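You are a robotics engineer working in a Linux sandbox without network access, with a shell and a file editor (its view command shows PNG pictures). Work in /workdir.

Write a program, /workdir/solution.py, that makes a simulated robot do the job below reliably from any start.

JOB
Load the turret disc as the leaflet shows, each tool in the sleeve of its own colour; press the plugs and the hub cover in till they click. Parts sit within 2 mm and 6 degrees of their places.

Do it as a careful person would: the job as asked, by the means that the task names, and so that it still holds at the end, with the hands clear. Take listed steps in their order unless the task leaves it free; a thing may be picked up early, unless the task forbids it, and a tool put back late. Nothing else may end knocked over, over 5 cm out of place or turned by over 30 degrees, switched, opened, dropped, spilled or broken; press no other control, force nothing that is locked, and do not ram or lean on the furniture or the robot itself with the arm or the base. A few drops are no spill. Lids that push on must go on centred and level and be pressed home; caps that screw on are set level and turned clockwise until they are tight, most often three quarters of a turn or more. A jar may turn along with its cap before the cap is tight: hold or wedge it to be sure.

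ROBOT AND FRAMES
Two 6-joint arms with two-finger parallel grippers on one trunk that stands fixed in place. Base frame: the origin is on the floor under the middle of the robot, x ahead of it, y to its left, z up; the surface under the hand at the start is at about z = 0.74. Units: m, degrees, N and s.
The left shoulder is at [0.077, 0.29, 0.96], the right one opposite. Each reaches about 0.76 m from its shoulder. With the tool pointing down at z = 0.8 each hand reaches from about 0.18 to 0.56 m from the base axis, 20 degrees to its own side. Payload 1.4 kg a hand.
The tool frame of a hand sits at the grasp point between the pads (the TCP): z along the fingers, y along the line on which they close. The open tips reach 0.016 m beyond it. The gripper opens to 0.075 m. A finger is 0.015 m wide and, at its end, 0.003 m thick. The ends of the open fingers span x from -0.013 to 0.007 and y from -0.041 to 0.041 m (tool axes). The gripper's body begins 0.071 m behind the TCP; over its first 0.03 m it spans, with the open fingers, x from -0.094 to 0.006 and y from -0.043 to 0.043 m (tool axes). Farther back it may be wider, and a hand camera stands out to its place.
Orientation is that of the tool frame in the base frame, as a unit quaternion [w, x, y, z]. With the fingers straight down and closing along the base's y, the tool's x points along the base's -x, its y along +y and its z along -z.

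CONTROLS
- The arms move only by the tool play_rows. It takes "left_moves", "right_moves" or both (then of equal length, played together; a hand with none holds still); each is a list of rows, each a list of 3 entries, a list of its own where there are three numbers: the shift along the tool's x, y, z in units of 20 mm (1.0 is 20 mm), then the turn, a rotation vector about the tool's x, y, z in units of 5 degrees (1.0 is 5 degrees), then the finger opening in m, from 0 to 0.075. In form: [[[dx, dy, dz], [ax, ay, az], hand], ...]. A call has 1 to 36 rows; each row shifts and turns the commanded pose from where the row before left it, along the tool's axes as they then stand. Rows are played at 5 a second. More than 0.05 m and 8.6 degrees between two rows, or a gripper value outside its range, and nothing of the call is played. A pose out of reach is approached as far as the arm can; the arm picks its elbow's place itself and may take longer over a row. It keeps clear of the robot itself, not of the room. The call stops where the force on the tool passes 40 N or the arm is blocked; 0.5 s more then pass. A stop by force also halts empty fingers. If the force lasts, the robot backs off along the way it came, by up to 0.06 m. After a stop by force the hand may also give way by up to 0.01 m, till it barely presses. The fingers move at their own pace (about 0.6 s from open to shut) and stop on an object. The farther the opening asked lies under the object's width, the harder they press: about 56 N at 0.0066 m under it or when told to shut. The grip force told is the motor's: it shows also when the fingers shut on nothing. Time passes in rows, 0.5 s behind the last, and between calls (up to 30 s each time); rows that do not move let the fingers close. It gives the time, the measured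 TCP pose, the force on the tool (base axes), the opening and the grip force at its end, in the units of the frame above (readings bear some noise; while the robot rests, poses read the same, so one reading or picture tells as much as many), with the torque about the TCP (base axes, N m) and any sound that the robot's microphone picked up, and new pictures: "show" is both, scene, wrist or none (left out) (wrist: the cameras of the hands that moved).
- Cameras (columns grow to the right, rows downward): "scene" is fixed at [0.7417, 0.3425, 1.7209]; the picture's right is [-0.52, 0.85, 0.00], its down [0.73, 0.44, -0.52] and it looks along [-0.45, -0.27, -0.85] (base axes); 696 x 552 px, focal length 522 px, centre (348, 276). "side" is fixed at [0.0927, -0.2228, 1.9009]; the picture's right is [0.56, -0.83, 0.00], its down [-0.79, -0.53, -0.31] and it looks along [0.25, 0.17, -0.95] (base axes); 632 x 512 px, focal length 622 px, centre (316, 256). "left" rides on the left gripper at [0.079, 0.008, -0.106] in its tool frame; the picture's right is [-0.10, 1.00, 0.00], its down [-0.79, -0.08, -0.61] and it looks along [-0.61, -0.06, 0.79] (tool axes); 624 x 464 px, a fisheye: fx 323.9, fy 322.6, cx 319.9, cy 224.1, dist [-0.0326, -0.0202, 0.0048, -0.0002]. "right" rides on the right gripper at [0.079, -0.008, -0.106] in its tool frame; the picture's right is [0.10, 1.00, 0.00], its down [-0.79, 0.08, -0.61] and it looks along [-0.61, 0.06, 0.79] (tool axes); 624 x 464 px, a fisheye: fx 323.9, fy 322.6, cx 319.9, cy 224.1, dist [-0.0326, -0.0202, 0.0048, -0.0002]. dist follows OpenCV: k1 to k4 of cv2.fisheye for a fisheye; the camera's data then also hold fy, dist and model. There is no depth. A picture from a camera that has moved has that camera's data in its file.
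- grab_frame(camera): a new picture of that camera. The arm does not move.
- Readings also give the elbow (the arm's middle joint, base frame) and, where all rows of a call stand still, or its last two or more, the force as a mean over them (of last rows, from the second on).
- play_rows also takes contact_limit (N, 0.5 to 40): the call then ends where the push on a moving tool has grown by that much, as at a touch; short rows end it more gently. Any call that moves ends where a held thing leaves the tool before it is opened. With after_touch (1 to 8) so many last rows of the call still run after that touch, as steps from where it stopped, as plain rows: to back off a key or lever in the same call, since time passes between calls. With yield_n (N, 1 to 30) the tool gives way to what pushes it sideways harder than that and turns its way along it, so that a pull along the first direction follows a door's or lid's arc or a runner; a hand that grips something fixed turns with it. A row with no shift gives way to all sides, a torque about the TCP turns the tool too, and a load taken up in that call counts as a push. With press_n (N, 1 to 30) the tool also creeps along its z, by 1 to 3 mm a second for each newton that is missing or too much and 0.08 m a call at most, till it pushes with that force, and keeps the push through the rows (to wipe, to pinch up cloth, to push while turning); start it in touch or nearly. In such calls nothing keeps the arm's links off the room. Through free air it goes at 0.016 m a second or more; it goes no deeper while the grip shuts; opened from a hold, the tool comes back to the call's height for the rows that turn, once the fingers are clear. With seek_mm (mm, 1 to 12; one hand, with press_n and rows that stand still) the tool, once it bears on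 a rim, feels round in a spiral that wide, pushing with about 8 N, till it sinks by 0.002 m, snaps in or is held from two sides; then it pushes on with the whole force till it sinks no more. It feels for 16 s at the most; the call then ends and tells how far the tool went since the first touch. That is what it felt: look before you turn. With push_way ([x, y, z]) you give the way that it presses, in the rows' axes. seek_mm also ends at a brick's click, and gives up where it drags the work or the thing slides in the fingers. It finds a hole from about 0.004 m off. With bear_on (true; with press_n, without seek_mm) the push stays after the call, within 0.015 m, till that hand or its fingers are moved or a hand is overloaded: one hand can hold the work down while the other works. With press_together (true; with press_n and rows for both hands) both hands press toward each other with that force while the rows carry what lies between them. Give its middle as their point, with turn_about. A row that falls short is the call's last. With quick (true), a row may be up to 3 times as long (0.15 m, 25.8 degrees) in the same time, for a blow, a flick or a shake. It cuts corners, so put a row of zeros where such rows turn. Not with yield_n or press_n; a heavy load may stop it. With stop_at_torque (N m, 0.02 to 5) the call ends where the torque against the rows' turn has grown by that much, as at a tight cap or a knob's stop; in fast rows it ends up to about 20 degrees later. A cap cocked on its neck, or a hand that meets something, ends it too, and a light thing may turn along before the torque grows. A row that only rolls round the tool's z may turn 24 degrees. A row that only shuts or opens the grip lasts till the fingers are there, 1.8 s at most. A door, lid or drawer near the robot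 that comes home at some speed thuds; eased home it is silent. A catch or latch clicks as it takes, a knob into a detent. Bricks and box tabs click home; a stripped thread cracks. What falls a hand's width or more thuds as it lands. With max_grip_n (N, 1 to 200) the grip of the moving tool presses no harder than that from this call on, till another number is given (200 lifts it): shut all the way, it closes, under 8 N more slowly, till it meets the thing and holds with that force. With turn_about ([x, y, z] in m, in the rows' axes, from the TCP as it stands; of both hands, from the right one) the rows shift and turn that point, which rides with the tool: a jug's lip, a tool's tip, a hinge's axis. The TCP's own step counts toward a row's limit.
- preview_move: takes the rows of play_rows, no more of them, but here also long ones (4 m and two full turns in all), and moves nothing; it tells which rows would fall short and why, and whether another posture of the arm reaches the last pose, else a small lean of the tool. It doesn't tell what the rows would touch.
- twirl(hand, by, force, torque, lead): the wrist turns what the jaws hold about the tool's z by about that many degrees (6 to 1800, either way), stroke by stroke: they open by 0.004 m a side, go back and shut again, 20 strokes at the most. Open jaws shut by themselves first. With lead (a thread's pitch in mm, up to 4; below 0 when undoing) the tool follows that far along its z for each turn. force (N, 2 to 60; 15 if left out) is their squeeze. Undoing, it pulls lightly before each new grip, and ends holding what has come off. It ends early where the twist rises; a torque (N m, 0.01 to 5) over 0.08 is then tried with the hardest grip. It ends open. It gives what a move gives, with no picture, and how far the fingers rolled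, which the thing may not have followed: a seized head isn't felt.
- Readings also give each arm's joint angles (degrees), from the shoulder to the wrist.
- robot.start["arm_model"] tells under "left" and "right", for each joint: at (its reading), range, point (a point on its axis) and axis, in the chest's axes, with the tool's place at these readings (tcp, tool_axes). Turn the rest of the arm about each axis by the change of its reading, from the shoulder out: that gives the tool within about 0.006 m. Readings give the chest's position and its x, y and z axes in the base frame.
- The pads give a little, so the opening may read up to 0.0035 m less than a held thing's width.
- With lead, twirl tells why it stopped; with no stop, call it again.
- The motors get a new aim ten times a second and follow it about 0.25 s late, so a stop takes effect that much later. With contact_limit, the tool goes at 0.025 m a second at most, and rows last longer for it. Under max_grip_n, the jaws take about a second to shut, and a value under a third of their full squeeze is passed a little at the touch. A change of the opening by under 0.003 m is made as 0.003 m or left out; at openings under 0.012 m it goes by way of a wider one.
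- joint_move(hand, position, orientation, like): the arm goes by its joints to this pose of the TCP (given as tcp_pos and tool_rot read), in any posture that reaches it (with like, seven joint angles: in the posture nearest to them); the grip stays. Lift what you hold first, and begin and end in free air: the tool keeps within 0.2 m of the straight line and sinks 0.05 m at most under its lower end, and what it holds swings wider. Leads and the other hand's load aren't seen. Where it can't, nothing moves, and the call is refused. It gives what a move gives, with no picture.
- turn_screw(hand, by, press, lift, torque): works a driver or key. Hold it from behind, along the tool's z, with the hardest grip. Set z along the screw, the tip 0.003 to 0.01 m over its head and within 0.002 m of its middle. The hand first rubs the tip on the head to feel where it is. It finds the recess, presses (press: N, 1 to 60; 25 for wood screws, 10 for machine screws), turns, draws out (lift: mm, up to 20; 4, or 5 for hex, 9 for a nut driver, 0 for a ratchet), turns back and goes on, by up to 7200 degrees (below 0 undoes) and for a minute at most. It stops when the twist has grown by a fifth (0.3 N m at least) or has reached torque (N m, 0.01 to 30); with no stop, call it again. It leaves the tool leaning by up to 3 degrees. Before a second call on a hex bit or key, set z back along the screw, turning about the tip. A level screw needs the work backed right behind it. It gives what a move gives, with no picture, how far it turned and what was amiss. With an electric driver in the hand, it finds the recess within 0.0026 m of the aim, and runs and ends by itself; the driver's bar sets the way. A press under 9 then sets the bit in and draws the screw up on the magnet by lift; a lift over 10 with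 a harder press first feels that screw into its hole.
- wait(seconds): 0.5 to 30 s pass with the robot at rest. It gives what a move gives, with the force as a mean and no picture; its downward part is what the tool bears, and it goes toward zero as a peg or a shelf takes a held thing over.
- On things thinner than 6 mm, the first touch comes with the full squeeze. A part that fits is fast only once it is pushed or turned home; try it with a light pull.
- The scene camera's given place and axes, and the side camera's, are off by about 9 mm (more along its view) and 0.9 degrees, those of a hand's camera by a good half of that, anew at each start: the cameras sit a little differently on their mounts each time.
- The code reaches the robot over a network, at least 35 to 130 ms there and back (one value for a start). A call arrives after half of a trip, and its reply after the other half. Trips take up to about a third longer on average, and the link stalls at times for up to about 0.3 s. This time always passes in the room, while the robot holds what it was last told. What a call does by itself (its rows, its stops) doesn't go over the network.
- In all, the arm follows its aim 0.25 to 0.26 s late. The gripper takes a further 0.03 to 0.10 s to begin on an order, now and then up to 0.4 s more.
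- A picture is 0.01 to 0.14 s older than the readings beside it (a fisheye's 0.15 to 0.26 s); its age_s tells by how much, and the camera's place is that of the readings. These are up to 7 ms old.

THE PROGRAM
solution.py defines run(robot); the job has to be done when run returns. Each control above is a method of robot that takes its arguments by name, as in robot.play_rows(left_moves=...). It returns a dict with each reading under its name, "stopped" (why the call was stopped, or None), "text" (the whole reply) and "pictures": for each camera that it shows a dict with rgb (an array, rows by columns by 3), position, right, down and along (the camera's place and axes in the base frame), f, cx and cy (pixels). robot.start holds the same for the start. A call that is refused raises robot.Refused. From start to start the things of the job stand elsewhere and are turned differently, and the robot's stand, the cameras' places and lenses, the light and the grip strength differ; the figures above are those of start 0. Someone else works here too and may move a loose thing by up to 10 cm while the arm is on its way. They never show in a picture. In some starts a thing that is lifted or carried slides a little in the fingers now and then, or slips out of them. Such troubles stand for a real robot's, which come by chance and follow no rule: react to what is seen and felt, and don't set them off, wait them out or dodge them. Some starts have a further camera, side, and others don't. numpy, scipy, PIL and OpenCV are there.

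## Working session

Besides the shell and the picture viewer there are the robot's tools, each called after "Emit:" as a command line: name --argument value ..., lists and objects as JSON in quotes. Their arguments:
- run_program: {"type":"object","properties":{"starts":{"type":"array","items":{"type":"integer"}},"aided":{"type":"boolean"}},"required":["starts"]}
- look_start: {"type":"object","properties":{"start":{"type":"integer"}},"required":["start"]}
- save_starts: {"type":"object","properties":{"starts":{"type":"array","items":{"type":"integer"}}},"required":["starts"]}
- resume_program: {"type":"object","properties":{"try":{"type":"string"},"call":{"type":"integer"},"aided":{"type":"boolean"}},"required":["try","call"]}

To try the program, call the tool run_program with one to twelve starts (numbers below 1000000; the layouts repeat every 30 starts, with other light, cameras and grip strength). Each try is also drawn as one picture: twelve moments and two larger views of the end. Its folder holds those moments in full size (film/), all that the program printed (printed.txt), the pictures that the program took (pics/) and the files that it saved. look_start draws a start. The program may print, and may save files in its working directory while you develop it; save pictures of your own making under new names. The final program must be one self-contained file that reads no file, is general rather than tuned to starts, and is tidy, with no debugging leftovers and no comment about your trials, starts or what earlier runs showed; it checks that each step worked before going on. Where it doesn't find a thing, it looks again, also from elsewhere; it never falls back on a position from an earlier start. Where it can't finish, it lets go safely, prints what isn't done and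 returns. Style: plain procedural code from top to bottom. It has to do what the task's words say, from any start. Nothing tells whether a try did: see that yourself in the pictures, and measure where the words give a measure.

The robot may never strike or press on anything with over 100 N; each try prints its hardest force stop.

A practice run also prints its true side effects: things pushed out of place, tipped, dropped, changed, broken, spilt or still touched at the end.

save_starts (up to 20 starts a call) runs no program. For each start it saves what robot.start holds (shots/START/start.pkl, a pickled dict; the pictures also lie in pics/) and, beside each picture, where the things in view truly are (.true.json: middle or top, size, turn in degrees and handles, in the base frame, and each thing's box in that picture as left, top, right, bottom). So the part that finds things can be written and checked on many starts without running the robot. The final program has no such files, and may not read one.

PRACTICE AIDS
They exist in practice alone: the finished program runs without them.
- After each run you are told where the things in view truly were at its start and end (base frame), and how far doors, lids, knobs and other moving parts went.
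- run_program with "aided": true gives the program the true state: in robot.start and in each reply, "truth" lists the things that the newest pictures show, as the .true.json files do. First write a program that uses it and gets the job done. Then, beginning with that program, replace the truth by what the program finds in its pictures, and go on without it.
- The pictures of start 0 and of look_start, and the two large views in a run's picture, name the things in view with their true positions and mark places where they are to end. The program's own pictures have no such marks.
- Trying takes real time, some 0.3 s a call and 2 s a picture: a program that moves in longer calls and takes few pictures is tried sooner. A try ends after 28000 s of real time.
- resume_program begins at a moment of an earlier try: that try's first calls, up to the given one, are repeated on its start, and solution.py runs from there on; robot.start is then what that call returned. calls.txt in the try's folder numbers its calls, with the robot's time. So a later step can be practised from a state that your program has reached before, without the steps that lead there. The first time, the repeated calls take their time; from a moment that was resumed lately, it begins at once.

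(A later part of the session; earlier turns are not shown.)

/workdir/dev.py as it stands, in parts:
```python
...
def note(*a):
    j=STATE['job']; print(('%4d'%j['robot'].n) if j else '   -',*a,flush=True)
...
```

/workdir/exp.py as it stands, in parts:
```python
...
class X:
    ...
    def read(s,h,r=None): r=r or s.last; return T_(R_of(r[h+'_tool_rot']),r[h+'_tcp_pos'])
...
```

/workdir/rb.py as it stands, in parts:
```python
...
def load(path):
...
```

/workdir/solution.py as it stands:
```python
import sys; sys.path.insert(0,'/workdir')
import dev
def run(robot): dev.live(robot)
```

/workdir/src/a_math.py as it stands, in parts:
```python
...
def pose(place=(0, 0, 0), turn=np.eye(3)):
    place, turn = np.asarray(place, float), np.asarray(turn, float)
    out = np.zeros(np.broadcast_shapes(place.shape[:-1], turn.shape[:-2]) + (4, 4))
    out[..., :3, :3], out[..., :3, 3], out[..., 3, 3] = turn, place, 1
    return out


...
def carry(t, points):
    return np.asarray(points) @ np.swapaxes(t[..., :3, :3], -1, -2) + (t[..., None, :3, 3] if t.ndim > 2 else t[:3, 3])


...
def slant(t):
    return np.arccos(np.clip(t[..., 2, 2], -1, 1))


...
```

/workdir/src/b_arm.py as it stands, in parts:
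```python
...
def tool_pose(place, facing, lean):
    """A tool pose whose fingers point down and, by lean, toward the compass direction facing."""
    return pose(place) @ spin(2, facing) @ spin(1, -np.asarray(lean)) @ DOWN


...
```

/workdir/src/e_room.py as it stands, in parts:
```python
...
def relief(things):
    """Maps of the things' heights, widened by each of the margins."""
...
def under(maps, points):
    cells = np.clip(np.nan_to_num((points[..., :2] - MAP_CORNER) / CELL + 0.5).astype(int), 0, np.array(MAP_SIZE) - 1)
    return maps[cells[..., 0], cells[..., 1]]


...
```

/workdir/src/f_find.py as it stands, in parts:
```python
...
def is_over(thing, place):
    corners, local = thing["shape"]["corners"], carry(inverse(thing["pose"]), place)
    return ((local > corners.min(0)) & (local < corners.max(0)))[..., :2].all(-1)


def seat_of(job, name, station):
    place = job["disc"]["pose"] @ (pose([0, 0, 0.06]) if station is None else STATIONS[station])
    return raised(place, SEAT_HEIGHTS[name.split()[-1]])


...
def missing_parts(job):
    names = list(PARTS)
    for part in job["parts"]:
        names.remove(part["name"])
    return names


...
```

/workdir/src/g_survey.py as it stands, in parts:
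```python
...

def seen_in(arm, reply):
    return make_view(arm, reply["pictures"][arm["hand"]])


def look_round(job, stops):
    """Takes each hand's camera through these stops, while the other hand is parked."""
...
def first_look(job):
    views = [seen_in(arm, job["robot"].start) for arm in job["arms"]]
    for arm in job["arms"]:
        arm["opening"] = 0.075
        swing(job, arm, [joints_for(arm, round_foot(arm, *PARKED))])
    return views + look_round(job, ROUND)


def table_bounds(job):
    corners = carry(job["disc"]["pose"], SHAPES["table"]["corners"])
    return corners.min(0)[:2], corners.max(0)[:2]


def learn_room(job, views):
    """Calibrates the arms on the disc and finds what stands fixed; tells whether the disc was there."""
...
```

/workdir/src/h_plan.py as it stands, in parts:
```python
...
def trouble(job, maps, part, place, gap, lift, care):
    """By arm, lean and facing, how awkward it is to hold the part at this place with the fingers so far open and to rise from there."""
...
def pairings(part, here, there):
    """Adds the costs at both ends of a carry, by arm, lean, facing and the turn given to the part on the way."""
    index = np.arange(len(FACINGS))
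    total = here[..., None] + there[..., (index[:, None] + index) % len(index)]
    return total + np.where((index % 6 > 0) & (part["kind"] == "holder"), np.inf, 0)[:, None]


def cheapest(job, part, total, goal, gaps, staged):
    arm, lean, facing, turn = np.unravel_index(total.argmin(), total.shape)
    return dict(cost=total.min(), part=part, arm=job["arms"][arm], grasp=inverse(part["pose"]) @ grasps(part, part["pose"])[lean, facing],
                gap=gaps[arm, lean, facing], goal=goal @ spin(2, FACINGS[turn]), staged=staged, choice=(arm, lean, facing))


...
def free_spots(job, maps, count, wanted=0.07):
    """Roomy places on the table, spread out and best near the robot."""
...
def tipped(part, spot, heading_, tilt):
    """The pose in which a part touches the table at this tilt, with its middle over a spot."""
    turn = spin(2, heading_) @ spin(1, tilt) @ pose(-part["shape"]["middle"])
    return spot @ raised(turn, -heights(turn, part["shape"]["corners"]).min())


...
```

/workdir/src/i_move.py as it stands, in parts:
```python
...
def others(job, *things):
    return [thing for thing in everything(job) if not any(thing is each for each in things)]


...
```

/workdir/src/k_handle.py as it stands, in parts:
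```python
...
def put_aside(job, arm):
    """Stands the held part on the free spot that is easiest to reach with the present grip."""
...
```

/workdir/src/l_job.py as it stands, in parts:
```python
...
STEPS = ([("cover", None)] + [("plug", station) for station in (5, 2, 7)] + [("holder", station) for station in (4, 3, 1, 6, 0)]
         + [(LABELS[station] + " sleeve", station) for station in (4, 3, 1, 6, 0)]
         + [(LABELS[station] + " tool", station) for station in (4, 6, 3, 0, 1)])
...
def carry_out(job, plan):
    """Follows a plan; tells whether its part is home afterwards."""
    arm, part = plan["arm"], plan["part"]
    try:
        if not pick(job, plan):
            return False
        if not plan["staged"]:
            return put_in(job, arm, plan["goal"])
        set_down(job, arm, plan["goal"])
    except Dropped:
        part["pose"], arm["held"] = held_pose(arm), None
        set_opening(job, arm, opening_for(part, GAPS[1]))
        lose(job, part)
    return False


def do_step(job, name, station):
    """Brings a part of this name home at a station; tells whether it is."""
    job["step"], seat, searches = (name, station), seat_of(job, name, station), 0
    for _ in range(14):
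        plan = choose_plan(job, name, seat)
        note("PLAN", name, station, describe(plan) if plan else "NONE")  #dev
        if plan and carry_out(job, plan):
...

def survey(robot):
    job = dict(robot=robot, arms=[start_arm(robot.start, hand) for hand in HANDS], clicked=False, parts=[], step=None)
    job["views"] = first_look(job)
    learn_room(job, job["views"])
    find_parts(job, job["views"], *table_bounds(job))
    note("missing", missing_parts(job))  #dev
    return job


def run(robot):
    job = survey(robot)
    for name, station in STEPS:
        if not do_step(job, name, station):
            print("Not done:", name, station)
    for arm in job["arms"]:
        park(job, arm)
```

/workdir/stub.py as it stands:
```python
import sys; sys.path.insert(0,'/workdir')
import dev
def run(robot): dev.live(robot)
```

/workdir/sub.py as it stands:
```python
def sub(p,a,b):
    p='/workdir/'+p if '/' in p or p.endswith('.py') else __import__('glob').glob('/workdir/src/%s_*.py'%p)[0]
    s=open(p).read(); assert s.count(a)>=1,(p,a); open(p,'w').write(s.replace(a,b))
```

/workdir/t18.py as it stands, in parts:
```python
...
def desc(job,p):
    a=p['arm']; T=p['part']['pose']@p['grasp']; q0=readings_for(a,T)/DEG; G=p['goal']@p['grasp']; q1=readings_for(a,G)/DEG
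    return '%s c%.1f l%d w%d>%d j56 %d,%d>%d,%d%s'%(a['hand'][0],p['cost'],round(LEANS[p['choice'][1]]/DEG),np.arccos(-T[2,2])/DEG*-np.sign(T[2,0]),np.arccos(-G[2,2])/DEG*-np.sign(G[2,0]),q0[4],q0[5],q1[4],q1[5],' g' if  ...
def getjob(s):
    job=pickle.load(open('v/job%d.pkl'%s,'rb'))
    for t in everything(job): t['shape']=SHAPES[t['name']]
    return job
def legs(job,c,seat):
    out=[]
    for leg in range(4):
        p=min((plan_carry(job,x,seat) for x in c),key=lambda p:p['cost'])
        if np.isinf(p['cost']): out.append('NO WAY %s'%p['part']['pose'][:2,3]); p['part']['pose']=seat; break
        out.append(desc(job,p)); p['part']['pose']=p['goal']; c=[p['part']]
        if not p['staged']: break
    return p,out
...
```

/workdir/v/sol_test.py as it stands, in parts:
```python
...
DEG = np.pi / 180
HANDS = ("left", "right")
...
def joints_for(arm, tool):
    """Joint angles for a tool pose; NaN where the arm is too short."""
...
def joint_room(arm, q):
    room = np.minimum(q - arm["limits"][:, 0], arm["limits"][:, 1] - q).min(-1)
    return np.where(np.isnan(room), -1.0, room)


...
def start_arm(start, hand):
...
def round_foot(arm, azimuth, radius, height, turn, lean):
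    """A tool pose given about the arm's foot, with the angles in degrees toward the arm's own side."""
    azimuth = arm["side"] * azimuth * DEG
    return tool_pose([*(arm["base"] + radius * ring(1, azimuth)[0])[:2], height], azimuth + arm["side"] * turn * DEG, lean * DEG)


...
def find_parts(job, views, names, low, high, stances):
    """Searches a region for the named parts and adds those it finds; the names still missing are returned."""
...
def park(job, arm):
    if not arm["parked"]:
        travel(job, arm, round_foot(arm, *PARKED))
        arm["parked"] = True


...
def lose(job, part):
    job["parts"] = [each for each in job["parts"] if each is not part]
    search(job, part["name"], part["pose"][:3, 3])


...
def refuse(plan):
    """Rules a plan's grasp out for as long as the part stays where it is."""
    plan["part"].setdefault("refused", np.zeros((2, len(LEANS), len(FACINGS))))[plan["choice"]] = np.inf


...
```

```bash
cd /workdir; export OMP_NUM_THREADS=1 OPENBLAS_NUM_THREADS=1
python - <<'E'
from sub import sub
sub('h','''    for spot in free_spots(job, maps, 8, 0.1) if slant(part["pose"]) > 100 * DEG else ():
        for place in (tipped(part, spot, angle, slant(part["pose"]) - 68 * DEG) for angle in FACINGS[::2]):
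            plans.append(cheapest(job, part, pairings(part, here, trouble(job, maps, part, place, GAPS[0], 0.012, 0.3)) + 30, place, gaps, True))
''','''    tilt = max(slant(part["pose"]) - 68 * DEG, min(slant(part["pose"]), 90 * DEG))
    for spot in free_spots(job, maps, 8, 0.1) if tilt > 30 * DEG and not min(plan["cost"] for plan in plans) < 25 else ():
        for angle in FACINGS[::2]:
            place = tipped(part, spot, angle, tilt)
            midway, flat = (trouble(job, maps, part, each, GAPS[0], 0.012, 0.3) for each in (place, tipped(part, spot, angle, 87 * DEG)))
            onward = (flat.min((0, 2)) + np.where(np.abs(LEANS) < 45 * DEG, np.abs(LEANS) / (10 * DEG), np.inf)).min()
            plans.append(cheapest(job, part, pairings(part, here, midway) + onward + 25, place, gaps, True))
''')
sub('h','''    A part that cannot be stood up in one go is first tipped over toward upright."""''','''    A fallen part that cannot be stood up from where it is, is first laid down so that it can."""''')
E
cat > t35.py <<'E'
"""random fallen poses: can the planner recover?"""
from t18 import *
rng=np.random.default_rng(int(sys.argv[1])); N=int(sys.argv[2])
TILT={'sleeve':[82,82,82,180],'tool':[90],'plug':[50,130,180],'cover':[180],'holder':[75,180]}
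res=[]
for it in range(N):
    s=rng.choice([0,1,2,3,4,5,6,7,8,9,14,17]); job=getjob(s); k=rng.integers(9,19) if rng.random()<0.8 else rng.integers(0,9)
    for name,st in STEPS[:k]:
        p=[p for p in job['parts'] if p['name']==name and not p['done']][0]; p.update(done=True,pose=seat_of(job,name,st))
    name,st=STEPS[k]; part=[p for p in job['parts'] if p['name']==name and not p['done']][0]; seat=seat_of(job,name,st)
    maps=relief(others(job,part)); tilt=rng.choice(TILT[part['kind']]) if name not in('white tool','orange tool') else 85
    for tr in range(200):
        u=rng.random()**2; xy=(part['pose'][:2,3]*(1-u)+seat[:2,3]*u)+rng.normal(size=2)*0.04
        P=tipped(part,pose([*xy,TABLE]),rng.random()*6.283,tilt*DEG); pts=carry(P,part['shape']['points'])
        if (under(maps,pts)[:,0]<TABLE+0.001).all() and is_over(job['fixtures'][0],pts).all(): break
    part['pose']=P; gap=(under(maps,pts)<TABLE+0.001).all(0).sum(); t=time.time()
    p,out=legs(job,[part],seat); ok=np.isfinite(p['cost']) and not p['staged']; res.append(ok)
    print(s,name,tilt,xy.round(2),'margin',gap,'OK' if ok else 'FAIL','%.1fs'%(time.time()-t),' | '.join(out))
print(np.mean(res))
E
(python t35.py 1 25 > v/a.txt 2>&1 &); python t35.py 2 25; sleep 15; cat v/a.txt
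```

```text
14 blue sleeve 82 [ 0.32 -0.22] margin 4 OK 3.5s r c35.4 l92 w9>9 j56 6,46>8,69 g | l c9.6 l-34 w47>-33 j56 -17,-16>31,-62
9 white tool 85 [ 0.36 -0.14] margin 3 FAIL 2.4s NO WAY [ 0.379 -0.177]
3 orange tool 85 [ 0.36 -0.22] margin 6 OK 3.2s r c32.4 l92 w6>6 j56 5,55>6,89 | l c9.7 l-40 w45>-40 j56 -1,4>38,-78
14 holder 180 [0.31 0.18] margin 1 OK 3.4s l c47.5 l-154 w25>-42 j56 -9,-22>19,-20 g | l c16.4 l-58 w53>-58 j56 -43,-47>-27,20 | l c0.8 l8 w7>7 j56 8,58>-5,-55
7 holder 180 [0.5  0.04] margin 3 FAIL 2.1s NO WAY [0.495 0.043]
9 green sleeve 82 [ 0.55 -0.01] margin 2 FAIL 2.3s NO WAY [0.536 0.   ]
3 green tool 90 [ 0.63 -0.36] margin 5 OK 2.5s r c37.3 l116 w26>26 j56 -13,-24>25,105 | r c13.9 l-46 w44>-46 j56 -42,-107>45,-92
9 orange tool 85 [ 0.58 -0.07] margin 6 OK 3.6s r c48.4 l-70 w14>14 j56 0,0>-14,-73 | l c9.3 l-40 w45>-40 j56 4,7>3,-5 | l c0.2 l8 w7>7 j56 -1,1>-1,1
0 blue tool 90 [ 0.25 -0.13] margin 2 OK 2.6s r c37.1 l122 w31>31 j56 25,41>14,17 | l c12.1 l56 w-33>56 j56 -33,63>-4,-5
3 blue tool 90 [ 0.47 -0.18] margin 4 OK 2.5s r c49.3 l-94 w-4>-4 j56 0,-17>2,-54 g | l c11.7 l-46 w44>-46 j56 0,6>44,-96
3 orange tool 85 [ 0.41 -0.33] margin 6 OK 2.6s r c27.2 l62 w-23>61 j56 15,-39>-1,1 g | l c0.6 l14 w14>14 j56 -1,5>0,7
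2 orange sleeve 82 [ 0.64 -0.47] margin 6 FAIL 2.5s NO WAY [ 0.639 -0.455]
2 orange tool 85 [ 0.58 -0.32] margin 6 OK 3.3s r c33.0 l-88 w-2>-2 j56 -2,99>0,-4 | r c9.7 l-40 w45>-40 j56 -1,-4>-39,86
14 red tool 90 [ 0.46 -0.4 ] margin 2 OK 3.6s r c34.8 l98 w7>7 j56 6,72>6,68 g | l c23.4 l-52 w37>-51 j56 -13,-18>-22,20 | l c0.3 l2 w1>1 j56 1,0>0,1
6 red sleeve 82 [ 0.26 -0.05] margin 6 OK 3.1s l c34.0 l-76 w5>5 j56 -3,-26>-5,-66 | l c9.9 l-34 w47>-33 j56 -46,-74>-30,59
6 blue sleeve 82 [ 0.32 -0.04] margin 6 OK 0.8s r c18.8 l-58 w24>-58 j56 4,9>58,-82
2 blue sleeve 82 [ 0.26 -0.16] margin 6 OK 3.3s l c33.6 l-88 w-5>-5 j56 4,-102>-5,56 | r c8.0 l-34 w47>-33 j56 -6,-9>-30,59
17 orange tool 85 [ 0.59 -0.23] margin 5 FAIL 2.4s NO WAY [ 0.553 -0.244]
6 orange tool 85 [ 0.54 -0.2 ] margin 6 OK 1.0s r c20.2 l-46 w39>-46 j56 31,51>35,-41 g | l c0.2 l8 w7>7 j56 0,7>0,6
4 white sleeve 82 [ 0.58 -0.3 ] margin 4 FAIL 2.4s NO WAY [ 0.576 -0.278]
4 blue sleeve 82 [ 0.3  -0.28] margin 6 OK 0.8s l c8.5 l-34 w47>-33 j56 5,8>31,-102
3 red tool 90 [ 0.32 -0.14] margin 6 OK 2.5s r c33.2 l110 w19>19 j56 8,27>19,100 | l c11.5 l-46 w44>-46 j56 -1,4>44,-74
9 green sleeve 82 [ 0.56 -0.  ] margin 6 FAIL 2.4s NO WAY [0.557 0.012]
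14 red sleeve 180 [ 0.5  -0.15] margin 6 OK 5.9s r c38.7 l-154 w25>-42 j56 -1,-3>36,-63 | r c34.0 l104 w-8>14 j56 -7,55>12,71 | l c11.2 l-40 w50>-40 j56 -18,-16>-14,19 | l c0.2 l2 w1>1 j56 1,0>0,1
1 orange tool 85 [ 0.32 -0.45] margin 6 OK 1.0s r c9.5 l56 w-28>56 j56 14,-27>-5,0 | l c0.2 l8 w7>7 j56 -1,-1>-2,-3
0.72
5 holder 75 [0.56 0.03] margin 6 OK 3.4s l c35.8 l-94 w-19>-19 j56 -18,110>-16,50 | r c9.1 l-28 w47>-28 j56 -5,-5>-14,30 | r c1.2 l14 w14>14 j56 -8,-40>13,67
1 red tool 90 [ 0.48 -0.08] margin 5 FAIL 2.5s NO WAY [ 0.44  -0.094]
3 red tool 90 [ 0.56 -0.48] margin 3 OK 0.1s r c12.8 l-46 w44>-46 j56 38,58>-45,74
5 orange sleeve 180 [ 0.59 -0.22] margin 6 OK 3.4s r c37.2 l-136 w43>-24 j56 43,73>15,-33 | l c20.9 l-64 w48>-64 j56 7,4>-63,63
17 blue sleeve 82 [ 0.28 -0.33] margin 6 OK 3.4s r c35.3 l-88 w-5>-5 j56 -1,0>0,0 | r c7.9 l-34 w47>-33 j56 0,0>27,-56
7 holder 75 [0.55 0.14] margin 6 OK 2.9s l c34.2 l92 w16>16 j56 -3,-10>-7,-21 | r c8.5 l32 w-43>31 j56 39,-70>25,55
17 holder 75 [0.42 0.23] margin 2 OK 1.0s l c9.3 l-28 w47>-27 j56 -32,-37>-17,33 | r c0.3 l2 w1>1 j56 0,28>-1,-25
7 white sleeve 82 [ 0.59 -0.18] margin 6 FAIL 2.2s NO WAY [ 0.591 -0.193]
6 red sleeve 82 [ 0.25 -0.19] margin 6 OK 3.1s r c34.6 l-88 w-5>-5 j56 4,-47>5,-104 | l c9.2 l-34 w47>-33 j56 -20,-18>-30,59
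7 plug 130 [ 0.28 -0.14] margin 3 FAIL 2.4s NO WAY [ 0.293 -0.139]
2 holder 180 [0.34 0.14] margin 6 OK 3.7s l c37.5 l-154 w25>-42 j56 -20,-47>-21,26 | r c16.3 l-58 w53>-58 j56 -9,-10>32,-25 | r c1.7 l-4 w-4>-4 j56 -3,91>4,-65
8 green tool 90 [ 0.51 -0.11] margin 4 OK 0.9s r c24.0 l-58 w32>-58 j56 10,14>60,-90
6 orange sleeve 180 [0.2  0.11] margin 5 FAIL 2.3s NO WAY [0.195 0.105]
6 green tool 90 [ 0.53 -0.25] margin 1 OK 0.9s r c19.2 l-64 w25>-64 j56 14,34>64,-100
5 white sleeve 82 [ 0.25 -0.31] margin 6 OK 3.1s r c41.5 l80 w-1>-1 j56 0,24>0,56 g | l c9.9 l-34 w47>-33 j56 -16,-17>10,-21 | r c0.9 l14 w14>14 j56 0,-5>-1,-7
8 orange sleeve 82 [ 0.58 -0.05] margin 2 FAIL 2.3s NO WAY [ 0.596 -0.055]
17 white sleeve 82 [ 0.3 -0.6] margin 6 OK 0.8s r c15.4 l62 w-20>61 j56 -10,21>60,98
7 blue tool 90 [ 0.45 -0.25] margin 2 FAIL 2.1s NO WAY [ 0.504 -0.256]
9 blue sleeve 82 [ 0.29 -0.14] margin 6 OK 0.9s r c16.2 l-58 w24>-58 j56 7,16>58,-85
6 plug 180 [0.61 0.41] margin 6 OK 4.9s l c40.0 l-130 w50>-18 j56 36,37>-17,76 | l c35.1 l-82 w29>7 j56 30,99>6,48 | l c12.2 l-40 w50>-40 j56 41,47>-30,48 | l c0.3 l2 w1>1 j56 2,39>0,1
4 white sleeve 180 [ 0.5  -0.53] margin 6 OK 5.8s r c36.7 l-136 w43>-24 j56 3,6>22,-77 | l c32.4 l-100 w12>-10 j56 -1,1>-9,51 | l c11.9 l50 w-40>50 j56 37,-77>16,17
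1 plug 180 [0.31 0.33] margin 6 OK 5.6s l c38.2 l140 w-40>27 j56 -32,50>-16,-28 | r c32.7 l-94 w18>-4 j56 12,47>3,-78 | l c10.5 l-40 w50>-40 j56 0,3>-26,36 | l c0.4 l2 w1>1 j56 0,49>-1,3
2 holder 180 [0.27 0.2 ] margin 6 OK 3.5s l c47.2 l-130 w50>-18 j56 -50,-84>-11,37 g | r c15.3 l-58 w53>-58 j56 -9,-10>32,-25 | r c0.8 l14 w14>14 j56 4,16>-6,-31
5 blue sleeve 82 [ 0.29 -0.26] margin 6 OK 3.2s r c32.5 l-88 w-5>-5 j56 2,-16>5,-46 | l c8.7 l-34 w47>-33 j56 7,4>-34,101
6 cover 180 [ 0.25 -0.33] margin 6 FAIL 9.1s r c38.8 l-148 w32>-36 j56 -32,-83>14,-20 | r c34.2 l-100 w12>-10 j56 -8,-38>4,-30 | r c33.7 l-82 w8>8 j56 -6,-41>-6,-41 | r c33.7 l-82 w8>8 j56 -6,-41>-6,-41
0.72
```

```bash
cd /workdir; export OMP_NUM_THREADS=1 OPENBLAS_NUM_THREADS=1
python - <<'E'
from sub import sub
sub('h','FINGERTIP = FINGERS[1]["solids"][0]["corners"]\n','FINGERTIP = np.array([corner for corner in FINGERS[1]["solids"][0]["corners"] if corner[2] > 0 and corner[1] == 0])\n')
sub('h','(np.abs(tools[..., 2, 1]) < 0.1)','(np.abs(tools[..., 2, 1]) < 0.3)')
sub('h','''    tools, habit = tools[usable], (care * (lean / (22 * DEG)) ** 2 + ((lean * np.sign(tools[..., 2, 0]) + 12 * DEG) / (32 * DEG)) ** 2)[usable]
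''','''    habit = care * (lean / (22 * DEG)) ** 2 + ((lean * np.sign(tools[..., 2, 0]) + 12 * DEG) / (32 * DEG)) ** 2 + 15 * np.abs(tools[..., 2, 1])
    tools, habit = tools[usable], habit[usable]
''')
E
python - <<'E'
import sys; sys.path.insert(0,'/workdir')
from dev import *
print(FINGERTIP)
T=tool_pose((0,0,0),0,np.array([20,-20])*DEG); print(T[:,2,0], T[:,:3,2])
E
(python t35.py 1 25 > v/a.txt 2>&1 &); python t35.py 2 25 | cut -c1-150; sleep 15; cat v/a.txt | cut -c1-150
```

```text
[[ 0.006  0.     0.016]
 [-0.004  0.     0.015]
 [-0.01   0.     0.01 ]]
[-0.342  0.342] [[ 0.342  0.    -0.94 ]
 [-0.342  0.    -0.94 ]]
14 blue sleeve 82 [ 0.32 -0.22] margin 4 OK 5.0s r c42.8 l98 w15>15 j56 11,46>14,69 g | l c9.6 l-34 w47>-33 j56 -17,-16>31,-62
9 white tool 85 [ 0.36 -0.14] margin 3 FAIL 3.7s NO WAY [ 0.379 -0.177]
3 orange tool 85 [ 0.36 -0.22] margin 6 OK 5.0s r c32.6 l98 w12>12 j56 9,55>12,90 | l c9.7 l-40 w45>-40 j56 -1,4>38,-78
14 holder 180 [0.31 0.18] margin 1 OK 5.3s l c47.5 l-154 w25>-42 j56 -9,-22>19,-20 g | l c16.4 l-58 w53>-58 j56 -43,-46>-27,20 | l c0.8 l8 w7>7 j56 8,
7 holder 180 [0.5  0.04] margin 3 OK 9.0s l c42.7 l-142 w38>-32 j56 -38,-77>-32,60 | r c37.1 l-106 w15>-15 j56 -16,-11>10,-48 | r c12.1 l62 w-28>62 j5
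9 green sleeve 82 [ 0.55 -0.01] margin 2 FAIL 3.6s NO WAY [0.536 0.   ]
3 green tool 90 [ 0.63 -0.36] margin 5 OK 3.8s r c42.3 l116 w26>26 j56 -13,-24>25,104 | r c13.9 l-46 w44>-46 j56 -42,-107>45,-92
9 orange tool 85 [ 0.58 -0.07] margin 6 OK 1.2s r c16.2 l-52 w35>-51 j56 15,-4>31,-29 | l c0.3 l8 w7>7 j56 -1,3>-1,1
0 blue tool 90 [ 0.25 -0.13] margin 2 OK 4.1s r c37.7 l116 w26>26 j56 19,39>11,18 g | l c12.1 l56 w-33>56 j56 -33,63>-4,-5
3 blue tool 90 [ 0.47 -0.18] margin 4 OK 3.9s r c49.3 l-94 w-4>-4 j56 0,-17>2,-54 g | l c11.7 l-46 w44>-46 j56 0,6>44,-96
3 orange tool 85 [ 0.41 -0.33] margin 6 OK 1.0s r c15.0 l62 w-27>62 j56 24,-31>-1,1 | l c0.6 l14 w14>14 j56 -1,5>0,7
2 orange sleeve 82 [ 0.64 -0.47] margin 6 OK 4.7s r c40.5 l-94 w-19>-11 j56 -6,107>9,-52 | r c10.3 l-34 w47>-34 j56 -47,-95>-33,88
2 orange tool 85 [ 0.58 -0.32] margin 6 OK 1.1s r c18.9 l-58 w30>-58 j56 30,113>37,-30 | r c0.8 l14 w14>14 j56 5,18>0,0
14 red tool 90 [ 0.46 -0.4 ] margin 2 OK 4.8s r c41.8 l128 w37>37 j56 36,81>36,90 g | l c23.4 l-52 w37>-51 j56 -13,-18>-22,20 | l c0.3 l2 w1>1 j56 1,0
6 red sleeve 82 [ 0.26 -0.05] margin 6 OK 4.2s r c34.8 l98 w15>15 j56 10,41>14,67 | l c9.2 l-34 w47>-33 j56 -20,-18>-30,59
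6 blue sleeve 82 [ 0.32 -0.04] margin 6 OK 3.0s r c31.8 l-58 w24>-58 j56 3,9>58,-82
2 blue sleeve 82 [ 0.26 -0.16] margin 6 OK 4.6s l c32.9 l-76 w5>5 j56 -6,-105>5,60 | r c8.0 l-34 w47>-33 j56 -6,-9>-30,59
17 orange tool 85 [ 0.59 -0.23] margin 5 FAIL 3.7s NO WAY [ 0.553 -0.244]
6 orange tool 85 [ 0.54 -0.2 ] margin 6 OK 1.1s r c15.5 l-40 w46>-39 j56 44,49>21,-25 | l c0.2 l8 w7>7 j56 0,7>0,6
4 white sleeve 82 [ 0.58 -0.3 ] margin 4 FAIL 3.8s NO WAY [ 0.576 -0.278]
4 blue sleeve 82 [ 0.3  -0.28] margin 6 OK 0.9s l c8.5 l-34 w47>-33 j56 5,8>31,-102
3 red tool 90 [ 0.32 -0.14] margin 6 OK 3.6s r c34.1 l116 w26>26 j56 10,26>25,102 | l c11.5 l-46 w44>-46 j56 -1,4>44,-74
9 green sleeve 82 [ 0.56 -0.  ] margin 6 FAIL 3.5s NO WAY [0.557 0.012]
14 red sleeve 180 [ 0.5  -0.15] margin 6 OK 8.2s r c38.7 l-154 w25>-42 j56 -1,-3>36,-63 | r c33.9 l104 w-8>14 j56 -7,53>12,68 | l c11.2 l-40 w50>-40 j
1 orange tool 85 [ 0.32 -0.45] margin 6 OK 1.0s r c9.5 l56 w-28>56 j56 14,-27>-5,0 | l c0.2 l8 w7>7 j56 -1,-1>-2,-3
0.8
/workdir/t18.py:5: RuntimeWarning: invalid value encountered in arccos
  return '%s c%.1f l%d w%d>%d j56 %d,%d>%d,%d%s'%(a['hand'][0],p['cost'],round(LEANS[p['choice'][1]]/DEG),np.arccos(-T[2,2])/DEG*-np.sign(T[2,0]),np.a
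5 holder 75 [0.56 0.03] margin 6 OK 4.6s l c35.8 l-94 w-19>-19 j56 -18,110>-16,50 | r c9.1 l-28 w47>-28 j56 -5,-5>-14,30 | r c1.2 l14 w14>14 j56 -8,-4
1 red tool 90 [ 0.48 -0.08] margin 5 FAIL 3.6s NO WAY [ 0.44  -0.094]
3 red tool 90 [ 0.56 -0.48] margin 3 OK 0.1s r c12.8 l-46 w44>-46 j56 38,58>-45,74
5 orange sleeve 180 [ 0.59 -0.22] margin 6 OK 9.1s r c37.2 l-136 w43>-24 j56 43,73>15,-33 | r c32.6 l-94 w18>-4 j56 -14,-54>3,-43 | l c10.5 l-40 w50>-
17 blue sleeve 82 [ 0.28 -0.33] margin 6 OK 5.2s r c38.4 l-94 w-19>-11 j56 11,9>-1,3 | r c7.9 l-34 w47>-33 j56 5,3>27,-56
7 holder 75 [0.55 0.14] margin 6 OK 4.5s l c33.9 l92 w16>16 j56 -3,-9>-7,-20 | r c8.5 l32 w-43>31 j56 39,-70>25,55
17 holder 75 [0.42 0.23] margin 2 OK 1.0s l c9.3 l-28 w47>-27 j56 -32,-37>-17,33 | r c0.3 l2 w1>1 j56 0,28>-1,-25
7 white sleeve 82 [ 0.59 -0.18] margin 6 OK 4.4s r c39.0 l-94 w-19>-11 j56 9,-92>7,-49 | l c9.5 l-34 w47>-34 j56 6,7>21,-36 | r c0.6 l14 w14>14 j56 -2
6 red sleeve 82 [ 0.25 -0.19] margin 6 OK 4.2s r c34.4 l-88 w-5>-5 j56 4,-44>5,-100 | l c9.2 l-34 w47>-33 j56 -20,-18>-30,59
7 plug 130 [ 0.28 -0.14] margin 3 OK 5.1s l c42.4 l122 w-14>32 j56 12,-114>-32,-101 g | r c10.8 l-40 w50>-40 j56 -5,-2>29,-43 | r c0.2 l2 w1>1 j56 0,2
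2 holder 180 [0.34 0.14] margin 6 OK 4.9s l c37.5 l-154 w25>-42 j56 -20,-47>-21,26 | r c16.4 l-58 w53>-58 j56 -9,-10>39,-32 | r c1.6 l-4 w-4>-4 j56 -3
8 green tool 90 [ 0.51 -0.11] margin 4 OK 3.0s r c32.0 l-58 w32>-58 j56 10,14>60,-90
6 orange sleeve 180 [0.2  0.11] margin 5 FAIL 3.3s NO WAY [0.195 0.105]
6 green tool 90 [ 0.53 -0.25] margin 1 OK 0.9s r c18.5 l-64 w25>-64 j56 14,34>64,-100
5 white sleeve 82 [ 0.25 -0.31] margin 6 OK 1.0s r c22.6 l56 w-29>56 j56 1,31>-3,-1 g | r c0.6 l14 w14>14 j56 0,-2>-1,-7
8 orange sleeve 82 [ 0.58 -0.05] margin 2 FAIL 3.6s NO WAY [ 0.596 -0.055]
17 white sleeve 82 [ 0.3 -0.6] margin 6 OK 0.8s r c15.4 l62 w-20>61 j56 -10,21>60,98
7 blue tool 90 [ 0.45 -0.25] margin 2 OK 3.3s r c48.7 l-82 w7>7 j56 -3,-13>-1,4 g | r c11.3 l-46 w44>-46 j56 0,3>41,-64
9 blue sleeve 82 [ 0.29 -0.14] margin 6 OK 1.1s r c15.1 l-46 w38>-45 j56 27,16>19,-21 | r c0.2 l2 w1>1 j56 0,-5>0,4
6 plug 180 [0.61 0.41] margin 6 OK 6.2s l c40.0 l-130 w50>-18 j56 36,37>-17,76 | l c35.1 l-94 w17>-4 j56 18,89>4,-75 | l c12.9 l50 w-39>50 j56 -38,74>
4 white sleeve 180 [ 0.5  -0.53] margin 6 OK 8.1s r c36.7 l-136 w43>-24 j56 3,6>22,-77 | l c32.4 l-100 w12>-10 j56 -1,1>-9,51 | l c11.9 l50 w-40>50 j5
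1 plug 180 [0.31 0.33] margin 6 OK 8.0s l c38.2 l140 w-40>27 j56 -32,50>-16,-28 | r c32.7 l-94 w18>-4 j56 12,47>3,-78 | l c10.5 l-40 w50>-40 j56 0,3>-
2 holder 180 [0.27 0.2 ] margin 6 OK 4.3s l c47.2 l-130 w50>-18 j56 -50,-84>-11,37 g | r c15.5 l-58 w53>-58 j56 -9,-10>39,-32 | r c0.7 l14 w14>14 j56 
Traceback (most recent call last):
  File "/workdir/t35.py", line 17, in <module>
    p,out=legs(job,[part],seat); ok=np.isfinite(p['cost']) and not p['staged']; res.append(ok)
          ~~~~^^^^^^^^^^^^^^^^^
  File "/workdir/t18.py", line 15, in legs
    out.append(desc(job,p)); p['part']['pose']=p['goal']; c=[p['part']]
               ~~~~^^^^^^^
  File "/workdir/t18.py", line 5, in desc
    return '%s c%.1f l%d w%d>%d j56 %d,%d>%d,%d%s'%(a['hand'][0],p['cost'],round(LEANS[p['choice'][1]]/DEG),np.arccos(-T[2,2])/DEG*-np.sign(T[2,0]),np
           ~~~~~~~~~~~~~~~~~~~~~~~~~~~~~~~~~~~~~~~^~~~~~~~~~~~~~~~~~~~~~~~~~~~~~~~~~~~~~~~~~~~~~~~~~~~~~~~~~~~~~~~~~~~~~~~~~~~~~~~~~~~~~~~~~~~~~~~~~~~
ValueError: cannot convert float NaN to integer
```

```bash
cd /workdir; export OMP_NUM_THREADS=1 OPENBLAS_NUM_THREADS=1
python - <<'E'
from sub import sub
sub('t18.py',"np.arccos(-T[2,2])/DEG*-np.sign(T[2,0]),np.arccos(-G[2,2])/DEG*-np.sign(G[2,0])","np.arccos(min(1,-T[2,2]))/DEG*-np.sign(T[2,0]),np.arccos(min(1,-G[2,2]))/DEG*-np.sign(G[2,0])")
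s=open('src/l_job.py').read()
s=s[:s.index('def survey(robot):')]+'''def survey(robot):
    """Looks round till the disc is found, then finds the parts. Returns what is known, or None if there is no disc."""
    job = dict(robot=robot, arms=[start_arm(robot.start, hand) for hand in HANDS], clicked=False, parts=[], step=None)
    job["views"] = first_look(job)
    if not learn_room(job, job["views"]):
        job["views"] += look_round(job, SECOND_ROUND)
        if not learn_room(job, job["views"]):
            return None
    find_parts(job, job["views"], *table_bounds(job))
    note("missing", missing_parts(job))  #dev
    return job


def clear_away(job):
    """Empties and parks both hands."""
    for arm in sorted(job["arms"], key=lambda arm: arm["parked"]):
        try:
            if arm["held"]:
                put_aside(job, arm)
            park(job, arm)
        except (Dropped, job["robot"].Refused):
            print("The", arm["hand"], "hand could not be cleared away.")


def run(robot):
    job, steps = survey(robot), list(STEPS)
    if not job:
        print("Nothing is done: the turret disc was not found.")
        return
    try:
        while steps and do_step(job, *steps[0]):
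            steps.pop(0)
    except (Dropped, robot.Refused) as error:
        print("Stopped:", repr(error))
    clear_away(job)
    print("Not done: " + ", ".join(name for name, _ in steps) if steps else "The turret disc is loaded.")
'''
s=s.replace('''        lose(job, part)
    return False


def do_step''','''        lose(job, part)
    except job["robot"].Refused as e: note("REFUSED", e); refuse(plan); arm["held"] and put_aside(job, arm)  #dev
    except job["robot"].Refused:
        refuse(plan)
        if arm["held"]:
            put_aside(job, arm)
    return False


def do_step''')
open('src/l_job.py','w').write(s)
sub('g','''

def seen_in''','''SECOND_ROUND = tuple((azimuth, 0.3, 1.05, 0, lean) for lean in (0, 15) for azimuth in (-55, -40, -25, -10))


def seen_in''')
E
cat src/g_survey.py | head -16; python -c "
from dev import *
job=pickle.load(open('v/job0.pkl','rb'))
for a in job['arms']: print([round(float(joint_room(a,joints_for(a,round_foot(a,*s))))/DEG) for s in SECOND_ROUND])
"; ./build.sh v/sol_test.py; free -m
```

```text
# ---------------------------------------------------------------- looking round

PARKED = (45, 0.26, 1.02, 0, 0)
ROUND = ((48, 0.27, 1.0, 0, -4), (22, 0.26, 1.0, -12, -5), (-10, 0.25, 1.0, 0, -6), (-45, 0.28, 1.0, 0, -3), (-52, 0.43, 0.96, 20, 12),
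         (-28, 0.42, 0.96, -35, 10), (-12, 0.42, 0.96, 5, 11), (15, 0.42, 0.96, 0, 10), (42, 0.42, 0.96, 0, 10))
SECOND_ROUND = tuple((azimuth, 0.3, 1.05, 0, lean) for lean in (0, 15) for azimuth in (-55, -40, -25, -10))


def seen_in(arm, reply):
    return make_view(arm, reply["pictures"][arm["hand"]])


def look_round(job, stops):
    """Takes each hand's camera through these stops, while the other hand is parked."""
[-7, -7, -7, -7, 11, 11, 11, 11]
[-7, -7, -7, -7, 11, 11, 11, 11]
1581 v/sol_test.py
               total        used        free      shared  buff/cache   available
Mem:            3984         406        3173          13         635        3577
Swap:              0           0           0
```

```bash
cd /workdir; python - <<'E'
from sub import sub
sub('g','SECOND_ROUND = tuple((azimuth, 0.3, 1.05, 0, lean) for lean in (0, 15) for azimuth in (-55, -40, -25, -10))','SECOND_ROUND = tuple((azimuth, 0.3, height, 0, lean) for height, lean in ((0.98, 0), (1.05, 15)) for azimuth in (-55, -40, -25, -10))')
E
cp stub.py solution.py
```

```text
(no output)
```

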